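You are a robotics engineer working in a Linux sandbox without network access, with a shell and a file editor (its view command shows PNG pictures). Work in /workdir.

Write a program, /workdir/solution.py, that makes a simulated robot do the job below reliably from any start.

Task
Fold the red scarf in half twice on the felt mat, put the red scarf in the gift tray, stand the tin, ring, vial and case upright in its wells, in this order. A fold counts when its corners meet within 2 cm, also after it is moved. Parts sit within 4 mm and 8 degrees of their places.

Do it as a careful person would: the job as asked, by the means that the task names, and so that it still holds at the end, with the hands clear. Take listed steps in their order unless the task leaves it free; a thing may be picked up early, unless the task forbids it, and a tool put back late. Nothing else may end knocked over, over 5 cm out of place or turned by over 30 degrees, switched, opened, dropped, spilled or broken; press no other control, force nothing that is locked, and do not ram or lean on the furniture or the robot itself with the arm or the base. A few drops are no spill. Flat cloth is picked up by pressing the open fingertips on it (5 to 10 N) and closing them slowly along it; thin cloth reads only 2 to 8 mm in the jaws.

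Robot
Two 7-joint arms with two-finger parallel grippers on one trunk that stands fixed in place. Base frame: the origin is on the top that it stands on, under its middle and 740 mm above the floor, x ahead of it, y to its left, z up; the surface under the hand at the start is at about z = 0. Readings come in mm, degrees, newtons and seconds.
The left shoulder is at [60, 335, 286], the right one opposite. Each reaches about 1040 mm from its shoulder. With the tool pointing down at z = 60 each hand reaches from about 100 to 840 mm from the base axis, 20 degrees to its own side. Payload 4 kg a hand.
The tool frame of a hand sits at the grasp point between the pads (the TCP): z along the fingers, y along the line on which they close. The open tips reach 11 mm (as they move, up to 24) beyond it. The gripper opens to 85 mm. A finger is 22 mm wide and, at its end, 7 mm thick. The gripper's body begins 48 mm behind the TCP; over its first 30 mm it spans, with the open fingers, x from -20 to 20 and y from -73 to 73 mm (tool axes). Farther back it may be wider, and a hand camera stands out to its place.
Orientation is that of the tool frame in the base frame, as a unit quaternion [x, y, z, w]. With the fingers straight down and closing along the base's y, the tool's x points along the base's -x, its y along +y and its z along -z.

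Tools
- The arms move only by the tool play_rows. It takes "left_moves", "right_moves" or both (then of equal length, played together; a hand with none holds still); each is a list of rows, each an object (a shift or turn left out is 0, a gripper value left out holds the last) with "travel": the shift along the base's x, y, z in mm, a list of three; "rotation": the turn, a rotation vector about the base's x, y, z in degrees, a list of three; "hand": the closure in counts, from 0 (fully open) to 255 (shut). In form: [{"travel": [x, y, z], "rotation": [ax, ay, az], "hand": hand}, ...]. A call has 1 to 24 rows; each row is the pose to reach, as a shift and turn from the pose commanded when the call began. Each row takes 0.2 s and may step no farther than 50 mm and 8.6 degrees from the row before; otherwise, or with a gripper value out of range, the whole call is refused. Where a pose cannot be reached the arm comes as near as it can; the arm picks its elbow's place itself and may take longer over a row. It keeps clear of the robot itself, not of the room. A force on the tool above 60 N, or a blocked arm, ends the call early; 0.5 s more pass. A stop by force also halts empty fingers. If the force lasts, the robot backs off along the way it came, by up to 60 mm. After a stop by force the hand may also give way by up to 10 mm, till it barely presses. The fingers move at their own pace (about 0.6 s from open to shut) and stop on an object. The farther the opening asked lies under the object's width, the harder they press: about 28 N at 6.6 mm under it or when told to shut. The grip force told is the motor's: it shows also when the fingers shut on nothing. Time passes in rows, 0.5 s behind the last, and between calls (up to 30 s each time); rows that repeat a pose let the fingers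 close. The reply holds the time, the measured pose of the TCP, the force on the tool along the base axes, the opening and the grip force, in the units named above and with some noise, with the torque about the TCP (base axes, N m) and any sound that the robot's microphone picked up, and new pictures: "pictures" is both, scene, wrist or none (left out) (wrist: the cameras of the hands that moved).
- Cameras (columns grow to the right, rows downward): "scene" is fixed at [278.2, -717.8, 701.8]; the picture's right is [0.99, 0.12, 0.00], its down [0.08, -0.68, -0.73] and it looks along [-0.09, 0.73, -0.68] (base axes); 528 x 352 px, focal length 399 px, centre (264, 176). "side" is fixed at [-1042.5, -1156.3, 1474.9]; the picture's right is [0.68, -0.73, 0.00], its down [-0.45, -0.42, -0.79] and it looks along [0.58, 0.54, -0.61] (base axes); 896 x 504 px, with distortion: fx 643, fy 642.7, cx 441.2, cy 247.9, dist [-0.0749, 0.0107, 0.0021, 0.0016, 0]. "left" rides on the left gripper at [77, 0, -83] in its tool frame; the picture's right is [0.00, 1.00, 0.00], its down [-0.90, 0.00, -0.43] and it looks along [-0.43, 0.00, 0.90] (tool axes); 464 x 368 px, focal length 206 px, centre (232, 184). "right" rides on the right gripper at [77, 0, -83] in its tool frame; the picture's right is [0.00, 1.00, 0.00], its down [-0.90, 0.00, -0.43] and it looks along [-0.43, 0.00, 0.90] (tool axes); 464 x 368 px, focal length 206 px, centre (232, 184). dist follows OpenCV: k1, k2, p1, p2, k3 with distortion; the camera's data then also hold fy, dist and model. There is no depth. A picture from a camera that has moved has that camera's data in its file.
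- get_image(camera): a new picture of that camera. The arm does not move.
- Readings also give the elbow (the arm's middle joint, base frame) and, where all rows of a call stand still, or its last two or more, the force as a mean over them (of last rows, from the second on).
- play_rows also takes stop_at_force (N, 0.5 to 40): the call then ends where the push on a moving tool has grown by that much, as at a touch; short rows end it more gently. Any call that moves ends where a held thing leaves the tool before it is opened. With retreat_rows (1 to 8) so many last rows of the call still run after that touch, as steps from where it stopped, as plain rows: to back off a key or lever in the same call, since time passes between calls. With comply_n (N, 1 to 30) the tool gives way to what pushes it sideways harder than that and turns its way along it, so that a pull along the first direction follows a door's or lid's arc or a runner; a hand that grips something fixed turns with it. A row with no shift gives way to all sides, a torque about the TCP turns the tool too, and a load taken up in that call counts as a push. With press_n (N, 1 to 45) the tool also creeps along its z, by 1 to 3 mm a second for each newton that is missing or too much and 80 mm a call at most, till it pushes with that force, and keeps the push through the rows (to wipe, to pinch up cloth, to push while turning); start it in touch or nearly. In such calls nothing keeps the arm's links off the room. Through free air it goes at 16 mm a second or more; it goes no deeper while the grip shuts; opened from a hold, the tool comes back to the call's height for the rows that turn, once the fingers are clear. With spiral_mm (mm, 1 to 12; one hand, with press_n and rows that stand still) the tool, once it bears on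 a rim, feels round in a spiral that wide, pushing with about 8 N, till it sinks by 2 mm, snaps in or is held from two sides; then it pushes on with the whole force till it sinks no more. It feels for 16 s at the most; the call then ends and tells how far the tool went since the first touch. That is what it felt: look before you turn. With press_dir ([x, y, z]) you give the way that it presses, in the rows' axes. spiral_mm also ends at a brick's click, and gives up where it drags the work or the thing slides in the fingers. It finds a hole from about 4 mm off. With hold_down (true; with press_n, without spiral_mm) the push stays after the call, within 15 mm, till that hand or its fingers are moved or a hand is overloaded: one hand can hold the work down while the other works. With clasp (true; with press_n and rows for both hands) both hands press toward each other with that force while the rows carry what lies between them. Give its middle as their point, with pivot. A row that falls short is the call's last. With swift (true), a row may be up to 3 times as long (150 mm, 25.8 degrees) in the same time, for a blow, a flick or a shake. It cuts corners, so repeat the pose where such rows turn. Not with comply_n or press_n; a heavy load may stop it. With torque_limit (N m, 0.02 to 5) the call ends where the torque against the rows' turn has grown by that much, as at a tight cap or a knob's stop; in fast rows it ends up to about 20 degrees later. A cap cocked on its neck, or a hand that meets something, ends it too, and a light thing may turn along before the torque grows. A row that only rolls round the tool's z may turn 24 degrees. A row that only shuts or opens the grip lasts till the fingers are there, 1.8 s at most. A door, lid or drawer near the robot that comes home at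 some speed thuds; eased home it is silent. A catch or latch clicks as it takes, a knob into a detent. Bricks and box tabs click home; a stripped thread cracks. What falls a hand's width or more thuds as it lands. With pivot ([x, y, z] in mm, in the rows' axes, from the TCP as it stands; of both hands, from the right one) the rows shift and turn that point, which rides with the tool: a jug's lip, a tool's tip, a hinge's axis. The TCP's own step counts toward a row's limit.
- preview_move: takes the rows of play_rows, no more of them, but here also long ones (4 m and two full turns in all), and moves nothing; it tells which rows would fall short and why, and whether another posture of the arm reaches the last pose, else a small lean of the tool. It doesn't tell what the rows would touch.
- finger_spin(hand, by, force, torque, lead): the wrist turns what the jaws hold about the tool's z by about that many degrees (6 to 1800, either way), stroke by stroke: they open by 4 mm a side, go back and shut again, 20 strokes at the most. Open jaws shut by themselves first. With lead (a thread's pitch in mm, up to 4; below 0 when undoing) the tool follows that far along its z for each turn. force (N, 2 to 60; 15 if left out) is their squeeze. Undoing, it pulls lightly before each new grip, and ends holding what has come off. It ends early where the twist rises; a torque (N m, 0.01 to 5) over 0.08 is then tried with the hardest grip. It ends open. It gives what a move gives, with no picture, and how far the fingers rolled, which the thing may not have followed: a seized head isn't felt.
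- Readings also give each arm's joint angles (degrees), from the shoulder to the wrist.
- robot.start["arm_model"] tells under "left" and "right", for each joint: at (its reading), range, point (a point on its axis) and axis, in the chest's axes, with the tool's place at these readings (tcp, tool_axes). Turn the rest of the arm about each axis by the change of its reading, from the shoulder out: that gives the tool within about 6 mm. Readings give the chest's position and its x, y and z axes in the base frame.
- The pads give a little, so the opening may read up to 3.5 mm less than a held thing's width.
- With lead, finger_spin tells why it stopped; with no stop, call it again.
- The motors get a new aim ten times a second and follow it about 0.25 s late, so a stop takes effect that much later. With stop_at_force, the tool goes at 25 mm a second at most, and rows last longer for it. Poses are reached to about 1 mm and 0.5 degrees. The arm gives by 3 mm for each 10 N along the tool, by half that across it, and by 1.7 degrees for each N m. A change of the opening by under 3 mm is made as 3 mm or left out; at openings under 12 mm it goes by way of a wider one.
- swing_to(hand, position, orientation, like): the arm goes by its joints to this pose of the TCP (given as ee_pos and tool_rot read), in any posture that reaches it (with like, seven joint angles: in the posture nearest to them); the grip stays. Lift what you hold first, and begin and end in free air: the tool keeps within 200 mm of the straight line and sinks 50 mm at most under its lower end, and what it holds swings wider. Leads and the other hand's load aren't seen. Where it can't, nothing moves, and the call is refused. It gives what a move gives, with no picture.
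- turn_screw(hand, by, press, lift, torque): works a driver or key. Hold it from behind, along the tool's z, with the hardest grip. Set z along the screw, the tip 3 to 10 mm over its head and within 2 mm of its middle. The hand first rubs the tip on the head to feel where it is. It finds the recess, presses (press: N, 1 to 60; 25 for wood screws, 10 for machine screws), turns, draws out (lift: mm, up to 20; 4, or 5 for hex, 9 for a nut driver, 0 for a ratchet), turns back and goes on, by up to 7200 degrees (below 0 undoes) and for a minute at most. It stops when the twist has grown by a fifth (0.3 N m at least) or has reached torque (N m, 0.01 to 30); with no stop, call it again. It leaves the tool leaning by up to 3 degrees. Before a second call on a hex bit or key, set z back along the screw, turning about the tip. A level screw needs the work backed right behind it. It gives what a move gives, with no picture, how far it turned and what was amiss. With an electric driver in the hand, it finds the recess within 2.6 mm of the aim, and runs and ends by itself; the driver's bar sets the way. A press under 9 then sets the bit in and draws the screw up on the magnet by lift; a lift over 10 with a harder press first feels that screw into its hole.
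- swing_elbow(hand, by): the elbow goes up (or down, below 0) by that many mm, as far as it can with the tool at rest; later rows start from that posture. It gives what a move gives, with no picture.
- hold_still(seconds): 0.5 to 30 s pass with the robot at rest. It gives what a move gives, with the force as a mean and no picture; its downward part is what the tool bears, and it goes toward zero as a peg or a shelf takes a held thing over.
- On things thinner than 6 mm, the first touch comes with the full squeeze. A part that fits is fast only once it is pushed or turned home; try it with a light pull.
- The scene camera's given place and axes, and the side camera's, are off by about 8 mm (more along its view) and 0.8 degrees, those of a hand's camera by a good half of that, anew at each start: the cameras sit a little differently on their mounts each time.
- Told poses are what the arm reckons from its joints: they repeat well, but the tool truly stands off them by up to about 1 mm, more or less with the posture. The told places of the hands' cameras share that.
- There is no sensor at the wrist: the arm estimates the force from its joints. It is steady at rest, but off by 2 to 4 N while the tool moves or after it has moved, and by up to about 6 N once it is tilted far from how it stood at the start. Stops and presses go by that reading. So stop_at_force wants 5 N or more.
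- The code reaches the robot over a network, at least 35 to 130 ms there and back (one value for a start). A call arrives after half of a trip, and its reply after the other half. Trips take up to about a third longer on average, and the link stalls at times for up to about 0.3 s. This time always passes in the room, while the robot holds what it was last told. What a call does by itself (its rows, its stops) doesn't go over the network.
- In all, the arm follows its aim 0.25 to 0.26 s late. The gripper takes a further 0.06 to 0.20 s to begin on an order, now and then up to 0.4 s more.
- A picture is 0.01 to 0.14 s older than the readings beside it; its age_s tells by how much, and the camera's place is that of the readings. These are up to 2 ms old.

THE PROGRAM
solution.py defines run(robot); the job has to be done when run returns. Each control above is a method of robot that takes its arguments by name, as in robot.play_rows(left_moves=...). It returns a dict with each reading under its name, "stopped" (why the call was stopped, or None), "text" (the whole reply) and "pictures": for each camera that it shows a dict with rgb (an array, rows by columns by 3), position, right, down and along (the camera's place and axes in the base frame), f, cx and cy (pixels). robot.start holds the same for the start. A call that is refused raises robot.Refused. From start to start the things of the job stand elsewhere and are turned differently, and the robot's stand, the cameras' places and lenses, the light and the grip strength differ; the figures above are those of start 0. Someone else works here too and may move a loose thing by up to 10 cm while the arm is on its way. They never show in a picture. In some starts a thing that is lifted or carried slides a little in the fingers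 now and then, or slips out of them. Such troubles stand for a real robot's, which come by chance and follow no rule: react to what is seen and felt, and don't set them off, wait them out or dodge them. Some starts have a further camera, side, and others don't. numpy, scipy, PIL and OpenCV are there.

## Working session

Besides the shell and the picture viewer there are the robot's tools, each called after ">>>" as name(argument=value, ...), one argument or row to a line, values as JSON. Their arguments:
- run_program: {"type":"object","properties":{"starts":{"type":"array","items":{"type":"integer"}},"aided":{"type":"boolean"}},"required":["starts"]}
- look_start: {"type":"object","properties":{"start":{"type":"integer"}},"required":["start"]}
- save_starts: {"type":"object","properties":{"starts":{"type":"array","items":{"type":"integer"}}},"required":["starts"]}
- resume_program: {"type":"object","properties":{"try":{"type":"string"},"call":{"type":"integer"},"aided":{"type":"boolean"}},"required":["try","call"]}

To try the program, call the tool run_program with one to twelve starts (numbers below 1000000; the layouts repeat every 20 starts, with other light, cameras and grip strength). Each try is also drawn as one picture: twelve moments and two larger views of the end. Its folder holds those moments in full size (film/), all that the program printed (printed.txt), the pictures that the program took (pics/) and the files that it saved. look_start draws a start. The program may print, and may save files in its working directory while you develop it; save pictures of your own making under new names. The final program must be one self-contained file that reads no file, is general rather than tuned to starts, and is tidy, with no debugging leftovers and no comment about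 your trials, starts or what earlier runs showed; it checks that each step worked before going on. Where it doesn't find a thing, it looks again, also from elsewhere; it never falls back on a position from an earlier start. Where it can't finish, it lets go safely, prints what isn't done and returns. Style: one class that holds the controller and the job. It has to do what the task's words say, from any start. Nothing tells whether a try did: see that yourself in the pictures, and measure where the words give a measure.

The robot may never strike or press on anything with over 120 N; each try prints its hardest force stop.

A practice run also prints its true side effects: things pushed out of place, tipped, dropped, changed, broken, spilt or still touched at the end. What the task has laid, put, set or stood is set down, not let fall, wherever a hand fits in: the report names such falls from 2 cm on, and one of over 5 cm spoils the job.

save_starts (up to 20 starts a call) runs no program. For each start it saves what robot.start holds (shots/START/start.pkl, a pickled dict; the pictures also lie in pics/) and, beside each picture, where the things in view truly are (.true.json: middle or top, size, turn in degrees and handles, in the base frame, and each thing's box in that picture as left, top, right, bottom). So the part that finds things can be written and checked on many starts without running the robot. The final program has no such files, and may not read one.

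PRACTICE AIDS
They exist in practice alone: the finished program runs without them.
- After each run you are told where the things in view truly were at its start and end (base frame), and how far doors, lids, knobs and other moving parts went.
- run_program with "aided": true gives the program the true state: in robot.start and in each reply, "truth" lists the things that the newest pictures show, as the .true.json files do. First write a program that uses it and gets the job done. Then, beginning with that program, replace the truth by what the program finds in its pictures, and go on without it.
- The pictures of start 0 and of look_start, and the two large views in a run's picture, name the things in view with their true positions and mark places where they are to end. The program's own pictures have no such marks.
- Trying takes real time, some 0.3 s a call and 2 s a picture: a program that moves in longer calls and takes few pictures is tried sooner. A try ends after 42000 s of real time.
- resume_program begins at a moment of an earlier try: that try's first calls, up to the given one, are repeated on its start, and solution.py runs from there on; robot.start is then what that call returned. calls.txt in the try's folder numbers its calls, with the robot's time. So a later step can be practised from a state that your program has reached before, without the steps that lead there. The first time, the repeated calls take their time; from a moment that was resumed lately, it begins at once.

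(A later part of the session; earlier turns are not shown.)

```bash
cd /workdir && ls && wc -l dev/p*.py dev/core.py && cat dev/p3_cloth.py
```

```text
an.py
cl.sh
dev
lab.py
lg.py
pics
pl.sh
pred.py
runs
sheet.py
shots
solution.py
start0
tbl.py
tr.sh
    73 dev/p0_head.py
   187 dev/p1_motion.py
   276 dev/p2_vision.py
   347 dev/p3_cloth.py
   253 dev/p4_parts.py
    11 dev/pin.py
  1136 dev/core.py
  2283 total
    # ------------------------------------------------------------------ finding the work

    def survey(self):
        """Finds the scarf and the tray, and learns from the scarf's hem how each camera sits on its hand."""
        self.grip(SIDES, 0, 0)
        self.strength = {side: self.now[side + "_grip_force"] for side in SIDES}
        for side in SIDES:
            self.rise(side, 330.0)
        self.grip(SIDES, 85.0)
        for side, sign in SIDES.items():
            if not self.swing(side, *self.leaning(side, [380.0, sign * 270.0, 400.0], 180.0)):
                raise RuntimeError(f"the {side} hand cannot get over the table")
        views = {side: [self.look(side)] for side in SIDES}
        square = self.flat_scarf(views["left"] + views["right"])
        for side, point in (("left", (420, 100)), ("left", (420, 480)), ("right", (420, -100)), ("right", (420, -480))):
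            if square is None:
                views[side] += filter(None, [self.view_from(side, point, 400.0, 180.0)])
                square = self.flat_scarf(views[side][-1:])
        if square is None:
            raise RuntimeError("the flat scarf is not in sight")
        self.scarf = {side: square for side in SIDES}
        self.park("right")
        for side in SIDES:
            self.study_scarf(side, views[side])
            self.park(side)
        self.find_tray(self.mounted(views["right"][0], self.mount["right"]))

    def study_scarf(self, side, views):
        sign = SIDES[side]
        for _ in range(3):
            middle, angle = self.scarf[side][:2], self.scarf[side][2]
            for offset, z, yaw, reach in (((0, 0), 340, 180, 590), ((0, 150), 200, 180 + 90 * sign, 620),
                                          ((110, 160), 140, 180, 660), ((-90, 120), 220, 180 - 90 * sign, 620)):
                point = self.within(side, middle + self.turned([offset[0], sign * offset[1]], angle), 220, reach)
                views = views + list(filter(None, [self.view_from(side, point, z, yaw + angle)]))
            mount, square, error = self.calibrate(views, self.scarf[side])
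            if error < 1.5 and len(views) > 2:
                self.mount[side], self.scarf[side] = mount, square
                return
            views, self.scarf[side] = [], square
        raise RuntimeError("the views of the scarf do not agree")

    def find_tray(self, view=None):
        """Finds the insert from above, then measures its wells from two sides."""
        rough = view and self.find_insert(view)
        for point in ((380, -200), (330, -450), (250, -650), (520, -400)):
            if rough is None:
                view = self.view_from("right", point, 380.0, 180.0)
                rough = view and self.find_insert(view)
        if rough is None:
            raise RuntimeError("the gift tray is not in sight")
        self.insert = rough

    # ------------------------------------------------------------------ handling cloth

    def press(self, rows, force):
        self.rows(rows, press_n=force, press_dir=[0, 0, -1])

    def shut(self, sides):
        """Shuts the jaws on cloth. Jaws that stall on the mat are eased off it until they bite."""
        self.grip(sides, 0)
        for _ in range(4):
            sides = [side for side in sides if self.now[side + "_grip_force"] < 0.7 * self.strength[side]]
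            if sides:
                self.rows({side: [{"travel": [0, 0, 2.0], "hand": 255}] * 4 for side in sides})

    def squeeze(self, sides, start, end, force, rows=1):
        """Changes the opening while the fingertips stay pressed on the mat."""
        self.press({side: [{"hand": self.counts(w), "travel": [0, 0, self.tip(w) - self.tip(start)]}
                           for w in np.linspace(start, end, rows + 1)[1:]] for side in sides}, force)

    def ridge(self, side, outward):
        """How deep the hem is notched between the fingers, as it is where the cloth has risen between them."""
        view = self.look(side)
        along, out = np.meshgrid(np.arange(-36.0, 37.0), np.arange(-5.0, 40.0, 0.5), indexing="ij")
        points = self.pos(side)[:2] + self.turned(np.dstack([out, along]), outward)
        tones = self.sample(view["tones"], self.project(view, np.dstack([points, np.full(out.shape, MAT)])))
        hem, along = np.where((tones[..., 1] > 0.55) & (tones[..., 2] > -0.3), out, -5.0).max(1), along[:, 0]
        beside = np.abs(along) > 20
        return (np.polyval(np.polyfit(along[beside], hem[beside], 1), along) - hem)[np.abs(along) < 8].max()

    def pinch(self, spots, angle):
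        """Presses the open fingertips on at each hand's spot by an edge and closes them on a ridge of cloth."""
        empty = list(spots)
        force = float(np.clip(1.45 * np.mean(list(self.strength.values())), 22, 42))    # more would slow the jaws
        for attempt in range(4):
            landing = MAT + 1.3 + self.tip(SPAN)
            turn = {side: self.tool(angle + 180 + 90 * SIDES[side] + BIAS + 2 * attempt) for side in empty}
            if not self.move({side: [(np.r_[spots[side], landing + above], turn[side]) for above in (20, 0)]
                              for side in empty}, grip=SPAN):
                raise RuntimeError("the fingers cannot get down to the scarf")
            self.press({side: [{}] * 4 for side in empty}, force)
            self.squeeze(empty, SPAN, 15.0, force)
            self.press({side: [{}] * 3 for side in empty}, 8.0)
            risen = [side for side in empty if self.ridge(side, angle + 90 * SIDES[side]) > 2.3 or attempt > 1]
            flat = [side for side in empty if side not in risen]
            if risen:
                self.squeeze(risen, 15.0, 4.5, 8.0)
                self.shut(risen)
            if flat:
                self.squeeze(flat, 15.0, SPAN, 6.0, rows=4)
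            empty = flat + [side for side in risen if self.width(side) < 1.0]
            if not empty:
                return
            self.move({side: [self.pos(side) + 20 * UP] for side in empty})
        raise RuntimeError("the fingers get no hold of the scarf")

    def carry_cloth(self, paths, step):
        """Moves hands that hold cloth. A stop for a lost load counts only if the jaws are empty too."""
        rows = self.spaced(paths, step)
        for _ in range(4):
            arrived = self.follow(rows)
            if min(self.width(side) for side in paths) < 0.25:
                raise RuntimeError("the scarf slipped out of the fingers")
            if arrived:
                return
            side = next(iter(paths))
            passed = int(np.argmin([np.linalg.norm(row[side][0] - self.pos(side)) for row in rows]))
            rows = self.spaced({side: [row[side] for row in rows[passed:]] for side in paths}, 49.0)
        raise RuntimeError("the hands cannot carry the scarf on")

    def cloth_outline(self, view, z):
        """The scarf's outline on the level z."""
        contours = cv2.findContours(self.cloth(view), cv2.RETR_EXTERNAL, cv2.CHAIN_APPROX_NONE)[0]
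        if not contours or len(contours[0]) < 40:
            raise RuntimeError("the scarf is not where it was laid")
        return self.ground(view, contours[0][:, 0].astype(float), z)

    @staticmethod
    def corner(outline, signs):
        """Where the outermost edges meet at the corner that points along these signs of x and y."""
        points = outline * signs
        tip = points[points.sum(1).argmax()]
        return points[np.linalg.norm(points - tip, axis=1) < 25].max(0) * signs

    def fold_once(self):
        """Lifts the scarf by the middles of two opposite edges and lays it down halved. Both hands keep hold."""
        middle, angle = self.scarf["left"][:2], self.scarf["left"][2]
        spots = {side: self.scarf[side][:2] + self.turned([-1.0 * (sign > 0), sign * PINCH], self.scarf[side][2])
                 for side, sign in SIDES.items()}
        for side, sign in SIDES.items():
            if not self.travel(side, np.r_[spots[side], 130.0], self.tool(angle + 180 + 90 * sign)):
                raise RuntimeError("the scarf's edge is out of reach")
        self.pinch(spots, angle)

        def both(waypoints):
            """Poses of the hands for places of the crease's middle; they lean back, about the crease."""
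            paths = {side: [] for side in SIDES}
            for point, z, lean in waypoints:
                turn = Rot.from_rotvec(np.r_[self.heading(angle - 90), 0] * np.radians(lean))
                for side, sign in SIDES.items():
                    place = np.r_[point + self.turned([0, sign * HALF], angle), z - 20] + 20 * turn.apply(UP)
                    paths[side].append((place, turn * self.tool(angle + 180 + 90 * sign)))
            return paths

        hang = middle + self.turned([590.0 - middle[0], np.clip(100.0 - middle[1], -25, 110)], angle)
        self.carry_cloth(both([(middle, 100, 0), (middle, 235, 5), (hang, 235, 20)]), 35.0)
        self.rows({side: [{}] * 5 for side in SIDES})
        back = -self.heading(angle)
        self.carry_cloth(both([(hang + back * run, z, lean) for run, z, lean in
                               ((30, 222, 20), (55, 190, 20), (255, 50, 3), (280, 36, 0))]), 25.0)
        return hang + back * 280, angle

    def fold_again(self, crease, angle):
        """The left hand turns its end of the crease over onto the other one. Gives the open corner, roughly."""
        def at(x, y, z):
            return np.r_[crease + self.turned([x, y], angle), z]

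        self.grip(["right"], 26.0)
        self.move({"right": [at(-5, -HALF, 110)]})
        half = self.turned(self.outline_from(at(150, -100, 240), angle) - crease, -angle)
        far, near = self.corner(half, (1, 1)), self.corner(half, (1, -1))
        shift = np.clip(self.flip_shift(far, near), -25, 25)
        self.travel("right", *self.leaning("right", at(110, -HALF - 300, 240), 180.0))
        path = []
        for bearing, elevation, radius, roll in FLIP:
            out, up = radius * self.heading(elevation)
            rot = (Rot.from_rotvec(np.r_[self.heading(bearing + angle), 0] * np.radians(roll))
                   * self.tool(180.0 + angle + bearing - LEAD * self.heading(bearing)[0]))
            point = at(*(out * self.heading(bearing) + shift * (90 - bearing) / 180), MAT + 0.5 + up)
            path.append((point - 16 * rot.apply(UP), rot))
        self.carry_cloth({"left": path}, 25.0)
        self.rows({"left": [{"hand": self.counts(12), "travel": [*self.turned([-5, 0], angle), 0]}] * 2})
        self.move({"left": [self.pos("left") + 12 * UP]}, step=6.0)     # opening wide down here would push the top layer
        self.grip(["left"], 22.0)
        self.move({"left": [self.pos("left") + 60 * UP]}, step=20.0)
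        return at(*near, 0)[:2]

    def outline_from(self, pos, angle):
        view = self.view_from("right", self.within("right", pos[:2], 250, 660), pos[2], 180.0 + angle)
        if view is None:
            raise RuntimeError("the right hand cannot get over the scarf to look at it")
        return self.cloth_outline(view, MAT + 1)

    def flip_shift(self, far, near):
        """Where the hand has to end so that the far corners come down just past the near ones: lifting draws them in."""
        ahead, aside = near[0] - far[0] + 8.5, far[1] + near[1]
        return 0.8 * ahead, 0.8 * (aside - ahead) + 4

    def open_edge(self, corner, angle):
        """The open corner of the twice folded scarf, and from there the end of the edge where the creases lie."""
        self.rise("left", 130.0)
        self.travel("left", *self.leaning("left", np.r_[corner + self.turned([-130, 260], angle), 200.0], 270.0 + angle))
        outline = self.turned(self.outline_from(np.r_[corner + self.turned([-110, 20], angle), 160.0], angle), -angle)
        corner = self.corner(outline, (1, -1))
        x, y = (outline - corner).T
        end = x[y < 45].min() + 3
        return self.turned(corner, angle), np.array([end, y[x < end + 40].min()])

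    def raise_edge(self, corner, angle):
        """The left hand takes the two creases and lifts the edge, so that the four corners rise from the mat."""
        def at(x, y, z):
            return np.r_[corner + self.turned([x, y], angle), z]

        def jaws(width, above=0.0):
            return at(end[0] + depth - width / 2, end[1] + 15, MAT + 2.5 + above + self.tip(width))

        scrape = Rot.from_rotvec(np.r_[self.heading(angle - 90), 0] * np.radians(2))        # the outer finger is lower
        for depth in (48.0, 58.0, 68.0):
            corner, end = self.open_edge(corner, angle)
            span, lookout = depth + 14, self.leaning("right", at(40, -30, 180), 110.0 + angle)
            if not (self.travel("right", *lookout, grip=0.0)
                    and self.travel("left", jaws(span, 70), scrape * self.tool(270.0 + angle), grip=span)
                    and self.move({"left": [jaws(span, 15), jaws(span, 1)]}, step=25.0)):
                raise RuntimeError("the hands cannot get at the folded scarf")
            self.press({"left": [{}] * 4}, 8.0)
            self.press({"left": [{"hand": self.counts(w), "travel": (jaws(w) - jaws(span)).tolist()}
                                 for w in np.linspace(span, 7, 8)[1:]]}, 8.0)
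            self.shut(["left"])
            start, outward = self.pos("left"), np.r_[self.heading(225.0 + angle), 0]
            arm = (start - at(0, 0, 0)) @ outward
            path = [(start + (arm + 13 * f) * (self.heading(65 * f) @ [outward, UP]) - arm * outward,
                     self.tool(270.0 + angle + 17 * f, 12 * f)) for f in np.linspace(0, 1, 7)]
            self.move({"left": path[1:]}, step=15.0)
            bare = np.array([at(x, y, MAT) for x in range(-130, -70, 3) for y in range(8, 26, 3)])
            view = self.look("right")
            if self.width("left") > 0.25 and self.red_share(view, bare) < 0.3:
                return view, lookout
            self.move({"left": path[::-1]}, step=15.0)
            self.grip(["left"], 30.0)
        raise RuntimeError("the fingers do not get both creases of the scarf")

    def red_share(self, view, points):
        tones = self.sample(view["tones"], self.project(view, points))
        return np.mean((tones[:, 1] > 0.65) & (tones[:, 2] > -0.25))

    def take_corners(self, view, lookout, angle):
        """The right hand closes on the four raised corners, its lower finger gliding in under them."""
        def jaws(width, above=0.0):
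            lower = np.r_[corner, MAT + 11 + above] + depth * inward + 0.6 * width * aside
            return lower - lean.apply(aside) * width / 2 - rot.apply(UP) * self.tip(width)

        inward, aside = np.r_[self.heading(135.0 + angle), 0], np.r_[self.heading(225.0 + angle), 0]
        lean = Rot.from_rotvec(np.cross(UP, aside) * np.radians(20))
        rot = lean * self.tool(135.0 + angle, 44.0)
        for depth, least in ((34.0, 1.7), (40.0, 1.0), (44.0, 1.0)):        # fewer than four layers read thinner
            outline = self.cloth_outline(view, 14.0)
            corner = outline[np.argmin(outline @ inward[:2])]
            way = [(jaws(66, 70) - 50 * inward, rot), jaws(66, 25) - 25 * inward, jaws(66)]
            if not self.move({"right": way}, step=25.0, grip=66.0):
                raise RuntimeError("the right hand cannot get at the scarf's corners")
            self.rows({"right": [{"hand": self.counts(w), "travel": (jaws(w) - jaws(66)).tolist()}
                                 for w in (56, 46, 36, 26, 16, 6, 0)]})
            if self.width("right") > least:
                return
            self.move({"right": [jaws(20)]}, grip=20.0)
            self.move({"right": [jaws(20) - 45 * inward, jaws(20, 70) - 60 * inward, lookout]}, step=25.0)
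            self.move({"left": [self.pos("left") - 12 * aside + 8 * UP]}, step=8.0)
            self.grip(["right"], 0.0)
            view = self.look("right")
        raise RuntimeError("the fingers get no hold of the scarf's corners")

    def abreast(self, middle, z, bearing, half, roll):
        """Poses of the hands that hold an edge of this bearing. They lean apart, and farther where their reach asks."""
        along, across = np.r_[self.heading(bearing), 0], np.r_[self.heading(bearing - 90), 0]
        poses = {}
        for side, least, most in (("left", 22, 41), ("right", 5, 33)):
            tip = np.r_[middle, z] + SIDES[side] * half * along
            tilts, rolls = np.radians(np.mgrid[least:most, -40:41].reshape(2, -1, 1))
            wrists = tip + (WRIST + self.tip(0)) * (SIDES[side] * np.sin(tilts) * along
                                                    + np.cos(tilts) * (np.sin(rolls) * across + np.cos(rolls) * UP))
            reach = np.linalg.norm(wrists - self.shoulder[side], axis=1)
            room = np.min([np.linalg.norm((wrists - post)[:, :2], axis=1)
                           for post in (self.chest, *self.shoulder.values())], 0)
            cramp = np.max([NEAR - reach, reach - FAR, 200 - room, 0 * reach], 0)
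            best = np.argmin(cramp + ((rolls - np.radians(roll)) ** 2 + tilts ** 2)[:, 0] * 30)
            rot = (Rot.from_rotvec(along * rolls[best]) * Rot.from_rotvec(-SIDES[side] * across * tilts[best])
                   * self.tool(bearing + 45 + 45 * SIDES[side]))
            poses[side] = tip - self.tip(0) * rot.apply(UP), rot
        return poses

    def stow_scarf(self, corner, angle):
        """Both hands lift the folded scarf by its open edge and lay it flat in the bay."""
        def carry(stations, step):
            poses = [self.abreast(middle, z, bearing, half, roll) for middle, z, bearing, roll in stations]
            self.carry_cloth({side: [pose[side] for pose in poses] for side in SIDES}, step)

        self.take_corners(*self.raise_edge(corner, angle), angle)
        left, right = (self.pos(side) + self.tip(0) * self.ori(side).apply(UP) for side in SIDES)
        half, bearing = np.linalg.norm(left - right) / 2 + 2, self.bearing(left - right) % 360
        start = (left + right)[:2] / 2 + 35 * self.heading(bearing - 90)
        carry([((start + (left + right)[:2] / 2) / 2, 115, bearing, 0), (start, HANG, bearing, 0)], 25.0)
        ahead, square = self.heading(self.insert[5]), 90.0 + self.insert[5]
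        bay = self.insert[:2] + self.turned([0, BAY + 2], self.insert[5])
        way = bay + LAY[0][0] * ahead - start
        carry([(start + way * f, HANG, bearing + (square - bearing) * min(1, 1.5 * f), 0)
               for f in np.linspace(0, 1, 9)[1:]], 30.0)
        self.rows({side: [{}] * 4 for side in SIDES})
        carry([(bay + run * ahead, z, square, roll) for run, z, roll in LAY], 18.0)
        self.release(square)
        view = self.view_from("right", self.within("right", bay, 260, 640), 220.0, 180.0)
        x, y = self.in_tray_frame(self.cloth_outline(view, 10.0)).T
        self.report_bay(x, y)
        if np.abs(x).max() > 118 or np.abs(y - BAY).max() > 118:
            raise RuntimeError("the scarf does not lie inside the tray's bay")

    def release(self, square):
        """Lets go of the open edge and combs it down, away from the rest: it would stay standing up."""
        def shifted(point, x, y, z):
            return point + np.r_[self.turned([x, y], self.insert[5]), z]

        for side in SIDES:
            if side == "right":
                self.move({side: [shifted(self.pos(side), -5, -9, 0)]}, step=6.0)
            start, held = self.pos(side), (self.pos(side) + self.tip(0) * self.ori(side).apply(UP)) * (1, 1, 0)
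            self.grip([side], 12, 22)
            self.move({side: [shifted(start, x, 0, z) for x, z in ((-18, 4), (-22, 25), (-10, 60), (20, 110))]}, step=12.0)
        self.park("left")
        self.smooth(shifted(held, 8, -3, 10), square)

    def smooth(self, point, square):
        """Sets the shut fingertips down by the open corner and parts them: that flattens it and drags nothing."""
        _, rot = self.leaning("right", point + self.tip(0) * UP, square, toward=square)
        fingers, ahead = rot.apply(UP), np.r_[self.heading(square - 90), 0]
        down = point - self.tip(0) * fingers + 10 * np.linalg.norm(fingers[:2]) * UP
        if not (self.move({"right": [(down + 12 * ahead + 45 * UP, rot)]}, grip=0.0)
                and self.move({"right": [down + 5 * ahead + 20 * UP, down]}, step=8.0)):
            raise RuntimeError("the fingers cannot smooth the scarf's corner")
        self.press({"right": [{}] * 4}, 4.0)
        self.press({"right": [{"hand": self.counts(w), "travel": (fingers * (self.tip(0) - self.tip(w))).tolist()}
                              for w in np.linspace(0, 70, 7)[1:]]}, 4.0)
        self.move({"right": [self.pos("right") + 50 * UP]}, step=12.0)
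        self.rise("right", 130.0)

    def report_bay(self, x, y):
        pass
```

```bash
cd /workdir && cat dev/p0_head.py dev/p1_motion.py
```

```text
"""Fold the red scarf twice, lay it in the gift tray and stand four parts in the tray's wells.

Lengths are in mm, angles in degrees, forces in newtons, all in the base frame unless said otherwise.
A hand's yaw is 0 with its camera toward -x and its jaws closing along y; its tilt leans it toward its camera.
The pose of a thing is (x, y, z of its foot, roll, pitch, yaw).
"""
import cv2
import numpy as np
from scipy.ndimage import map_coordinates, maximum_filter
from scipy.optimize import least_squares
from scipy.spatial.transform import Rotation as Rot

SIDES = {"left": 1, "right": -1}
UP = np.array([0.0, 0.0, 1.0])
DOWN = Rot.from_quat([0, 1, 0, 0])
WRIST = 309.0                   # from the TCP back to the wrist's centre
NEAR, FAR = 258.0, 712.0        # distances of the wrist from the shoulder at which the arm works well

SCARF, MAT = 360.0, 3.5         # side of the scarf, height at which it lies
PINCH, HALF = 164.5, 162.0      # from the scarf's middle to each hand when it pinches, and when it carries
FLIP = (    # the second fold's arc about the middle of the first crease: bearing, elevation, radius, roll of the hand
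    (89, 15, 163, 1), (85, 27, 163, 4), (76, 38, 165, 12), (62, 44, 167, 24), (42, 45, 172, 39), (20, 44, 180, 49),
    (0, 43, 187, 52), (-17, 42, 191, 42), (-32, 38, 194, 34), (-45, 34, 195, 24), (-55, 28, 194, 17),
    (-64, 22, 188, 12), (-73, 17, 177, 8), (-90, 7, 163, 0))
LEAD = 25.0                     # the hand turns this far ahead of that arc, so that the inner layer comes along
SPAN, BIAS = 32.0, 5.0          # opening of the jaws for that pinch, and their turn against the edge
HANG = 200.0                    # height of the fingertips when the folded scarf hangs from them
LAY = ((80, 185, 0), (72, 150, 0), (33, 111, -5), (-21, 52, -12), (-45, 15, -15))     # across the bay: run, height, roll
INSERT_TOP, WELL_FLOOR = 16.0, 8.0
BAY = 147.0                     # from the row of wells to the middle of the tray's free bay
PARTS = {                       # width, height, place of the well along the row; in the order of the task
    "tin": (50.0, 25.0, 74.0),
    "ring": (32.0, 26.0, 16.5),
    "vial": (23.0, 42.0, -27.5),
    "case": (44.0, 29.0, -77.0),
}
OPEN_BY = 16.0                  # the jaws come down this much wider than the part
HOVERS = (110.0, 55.0)          # heights over the grasp from which a part is looked at
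CARRY = 44.0                    # least height of a carried part's foot

# Pictures are read in three tones: log brightness, log red over green and log blue over green.
LIGHT, RED, BLUE = np.eye(3)
FELT = 0.11 * RED - 0.07 * BLUE         # the mat's colour, to which all pictures are balanced
CUES = {    # the tone in which a part stands out, that patch's size and height, and its ranges of red and blue
    "tin": (RED + BLUE, 20.0, 25.0, (0.04, 0.65), (-0.14, 0.22)),
    "ring": (-LIGHT, 9.0, 26.0, (0.11, 1.2), (-1.3, -0.08)),
    "vial": (-RED - 0.5 * BLUE, 8.0, 24.0, (-1.0, 0.15), (-1.5, -0.2)),
    "case": (BLUE - RED, 24.0, 22.0, (-0.8, -0.04), (0.15, 1.2)),
}
LIKELY = 0.42                   # share of a part's edges that must show from afar, to go and look closer
SURE = {"tin": 0.45, "ring": 0.7, "vial": 0.48, "case": 0.62}       # the share that must show from close by
HIGH = {"tin": 3.2, "ring": 6.5, "vial": 4.0, "case": 3.2}          # a part that seems this high sits on the well's rim


class Job:
    """Controller and job. A step that cannot be done raises RuntimeError, which work() reports."""

    def __init__(self, robot):
        self.robot = robot
        self.now = robot.start
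        self.model = {s: {k: np.array(v, float) for k, v in robot.start["arm_model"][s].items()} for s in SIDES}
        self.chest = np.array(robot.start["chest position"], float)
        self.chest_axes = np.array(robot.start["chest axes"], float).T
        self.shoulder = {s: self.chest + self.chest_axes @ (self.model[s]["point"][0] * (1, 1, 0)) for s in SIDES}
        self.mount = {s: np.zeros(6) for s in SIDES}
        self.cast = {}
        self.strength = {}
        self.scarf = {}
        self.insert = None
        self.loose = {}
        self.astray = None
        self.done = []

    # ------------------------------------------------------------------ readings and kinematics

    def call(self, name, **args):
        self.now = getattr(self.robot, name)(**args)
        return self.now

    def pos(self, side):
        return np.array(self.now[side + "_ee_pos"], float)

    def ori(self, side):
        return Rot.from_quat(self.now[side + "_tool_rot"])

    def width(self, side):
        return float(self.now[side + "_width"])

    @staticmethod
    def tool(yaw, tilt=0.0):
        return Rot.from_euler("z", yaw, degrees=True) * DOWN * Rot.from_euler("y", -tilt, degrees=True)

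    @staticmethod
    def counts(width):
        return int(round(np.clip(255 * (1 - width / 85.0), 0, 255)))

    @staticmethod
    def tip(width):
        """How far the fingertips reach beyond the TCP at this opening."""
        return 24.0 - 13.0 * (width / 85.0) ** 2

    def wrist(self, side, pos, rot):
        """The wrist's centre, seen from the shoulder."""
        return pos - WRIST * rot.apply(UP) - self.shoulder[side]

    def strain(self, side, pos, rot):
        """How far the wrist would be outside the room in which the arm works well."""
        reach = self.wrist(side, pos, rot)
        distance = np.linalg.norm(reach)
        return max(0.0, NEAR - distance, distance - FAR, 190.0 - np.linalg.norm(reach[:2]))

    def leaning(self, side, pos, yaw, toward=None):
        """The pose at pos that leans no more than its reach asks, along the arm or along the bearing given."""
        pos = np.array(pos, float)
        toward = self.bearing(pos - self.shoulder[side]) if toward is None else toward
        hinge = np.r_[self.heading(toward + 90), 0]
        turns = [Rot.from_rotvec(hinge * np.radians(lean)) * self.tool(yaw) for lean in sorted(range(-36, 37), key=abs)]
        return pos, min(turns, key=lambda rot: self.strain(side, pos, rot))

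    def within(self, side, point, least, most):
        """The point, shifted along the arm until it lies between these distances from the shoulder."""
        out = point - self.shoulder[side][:2]
        return point + out * (np.clip(np.linalg.norm(out), least, most) / np.linalg.norm(out) - 1)

    def chain(self, side, joints):
        """TCP, tool axes, and a point and the axis of each joint."""
        model = self.model[side]
        turn, shift = self.chest_axes, self.chest
        points, axes = np.empty((7, 3)), np.empty((7, 3))
        steps = Rot.from_rotvec(model["axis"] * np.radians(joints - model["at"])[:, None]).as_matrix()
        for i in range(7):
            points[i] = turn @ model["point"][i] + shift
            axes[i] = turn @ model["axis"][i]
            turn = turn @ steps[i]
            shift = points[i] - turn @ model["point"][i]
        return turn @ model["tcp"] + shift, turn @ model["tool_axes"].T, points, axes

    def posture(self, side, pos, rot):
        """Joint angles that reach a pose with the elbow up, or None."""
        model, goal = self.model[side], rot.as_matrix()
        low, high = model["range"].T + np.array([[1.5], [-1.5]])
        joints = np.array([self.bearing(self.wrist(side, pos, rot)) * np.sign(model["axis"][0][2]), 25, 0, 100, 0, 55, 0])
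        _, facing, _, axes = self.chain(side, joints)
        twist = Rot.from_matrix(goal @ facing.T).as_quat()
        joints[6] = (np.degrees(2 * np.arctan2(twist[:3] @ axes[6], twist[3])) + 180) % 360 - 180
        for step in range(60):
            joints = np.clip(joints, low, high)
            tcp, facing, points, axes = self.chain(side, joints)
            error = np.r_[(pos - tcp) / 300.0, Rot.from_matrix(goal @ facing.T).as_rotvec()]
            if step > 5 and np.abs(error).max() < 2e-3:
                return joints
            jacobian = np.vstack([np.cross(axes, tcp - points).T / 300.0, axes.T])
            inverse = jacobian.T @ np.linalg.inv(jacobian @ jacobian.T + 2e-3 * np.eye(6))
            upright = -0.3 * np.radians(joints) * (np.arange(7) == 2) * (step < 25)
            change = inverse @ error + upright - inverse @ (jacobian @ upright)
            joints = joints + np.degrees(change * min(1.0, 0.4 / max(np.abs(change).max(), 1e-9)))
        return None

    def stance(self, side, pos, rot):
        """A pose as the wrist's radius and bearing about the shoulder, height, unwrapped yaw and the hand's lean."""
        reach = self.wrist(side, pos, rot)
        _, _, z, w = (DOWN.inv() * rot).as_quat()
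        bearing = self.bearing(reach)
        yaw = bearing + (-np.degrees(2 * np.arctan2(z, w)) - bearing) % 360
        lean = np.degrees((self.tool(yaw).inv() * rot).as_rotvec())
        return np.r_[np.linalg.norm(reach[:2]), bearing, pos[2], yaw, lean[:2]]

    def from_stance(self, side, stance):
        radius, bearing, z, yaw = stance[:4]
        rot = self.tool(yaw) * Rot.from_rotvec(np.radians(np.r_[stance[4:], 0]))
        return np.r_[self.shoulder[side][:2] + radius * self.heading(bearing) + WRIST * rot.apply(UP)[:2], z], rot

    # ------------------------------------------------------------------ moving

    def rows(self, rows, **options):
        return self.call("play_rows", **{side + "_moves": r for side, r in rows.items()}, **options)

    def grip(self, sides, *widths):
        self.rows({side: [{"hand": self.counts(w)} for w in widths] for side in sides})

    def spaced(self, paths, step):
        """Rows of poses through the waypoints of each hand; a waypoint is a position or (position, rotation)."""
        last = {side: (self.pos(side), self.ori(side)) for side in paths}
        rows = []
        for waypoints in zip(*paths.values()):
            goal = {s: w if isinstance(w, tuple) else (w, last[s][1]) for s, w in zip(paths, waypoints)}
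            legs = {s: (goal[s][0] - last[s][0], (goal[s][1] * last[s][1].inv()).as_rotvec()) for s in paths}
            count = max(1, *(int(np.ceil(max(np.linalg.norm(shift) / step, np.degrees(np.linalg.norm(turn)) / 8.0)))
                             for shift, turn in legs.values()))
            rows += [{s: (last[s][0] + f * shift, Rot.from_rotvec(f * turn) * last[s][1])
                      for s, (shift, turn) in legs.items()} for f in np.arange(1, count + 1) / count]
            last = goal
        return rows

    def near(self, side, pos, rot, distance=6.0):
        return (np.linalg.norm(self.pos(side) - pos) < distance
                and np.degrees((rot * self.ori(side).inv()).magnitude()) < distance / 2)

    def follow(self, rows, grip=None, **options):
        """Plays rows of poses; tells whether the hands got through them."""
        hand = {} if grip is None else {"hand": self.counts(grip)}
        while rows:
            batch, rows = rows[:24], rows[24:]
            moves = {}
            for side in batch[0]:
                here, back = self.pos(side), self.ori(side).inv()
                moves[side] = [{"travel": (row[side][0] - here).tolist(),
                                "rotation": np.degrees((row[side][1] * back).as_rotvec()).tolist(), **hand}
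                               for row in batch]
            if self.rows(moves, **options)["stopped"] or not all(self.near(s, *p, 8.0) for s, p in batch[-1].items()):
                return False
            rows = rows and self.spaced({side: [row[side] for row in rows] for side in rows[0]}, 49.0)
        return True

    def move(self, paths, step=45.0, **options):
        return self.follow(self.spaced(paths, step), **options)

    def swing(self, side, pos, rot):
        """Goes by the joints, to an elbow-up posture where there is one."""
        like = self.posture(side, pos, rot)
        try:
            self.call("swing_to", hand=side, position=pos.tolist(), orientation=rot.as_quat().tolist(),
                      **({} if like is None else {"like": like.tolist()}))
        except self.robot.Refused:
            return False
        return self.near(side, pos, rot)

    def orbit(self, side, pos, rot, step=40.0):
        """Poses round the shoulder, the way that keeps the wrist within its reach and its range of turn."""
        start, end = self.stance(side, self.pos(side), self.ori(side)), self.stance(side, pos, rot)
        span = end - start
        length = np.linalg.norm([span[0], np.radians(span[1]) * max(start[0], end[0]), span[2]])
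        count = int(max(length / step, np.linalg.norm(span[3:]) / 7.5)) + 1
        return [self.from_stance(side, start + span * (k + 1) / count) for k in range(count)]

    def travel(self, side, pos, rot, **options):
        """Takes an empty hand through free air."""
        if self.move({side: self.orbit(side, pos, rot)}, step=48.0, **options):
            return True
        self.rise(side, 200.0)
        return (self.swing(side, np.r_[pos[:2], max(pos[2], 160.0)], rot)
                and self.move({side: [(pos, rot)]}, **options))

    def rise(self, side, z, **options):
        if self.pos(side)[2] < z - 3:
            self.move({side: [np.r_[self.pos(side)[:2], z]]}, **options)

    def view_from(self, side, point, z, yaw):
        """A view from a pose in free air, or None where the hand does not get there."""
        if self.travel(side, *self.leaning(side, np.r_[point, z], yaw), grip=85.0):
            return self.look(side)
        return None

    def park(self, side):
        """Takes a hand up and over to its own side of the scarf."""
        sign = SIDES[side]
        aside = sign * max(335.0, sign * self.scarf[side][1] + 200.0)
        if not self.travel(side, *self.leaning(side, [350.0, aside, 360.0], 180.0), grip=85.0):
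            raise RuntimeError(f"the {side} hand cannot get out of the way")
```

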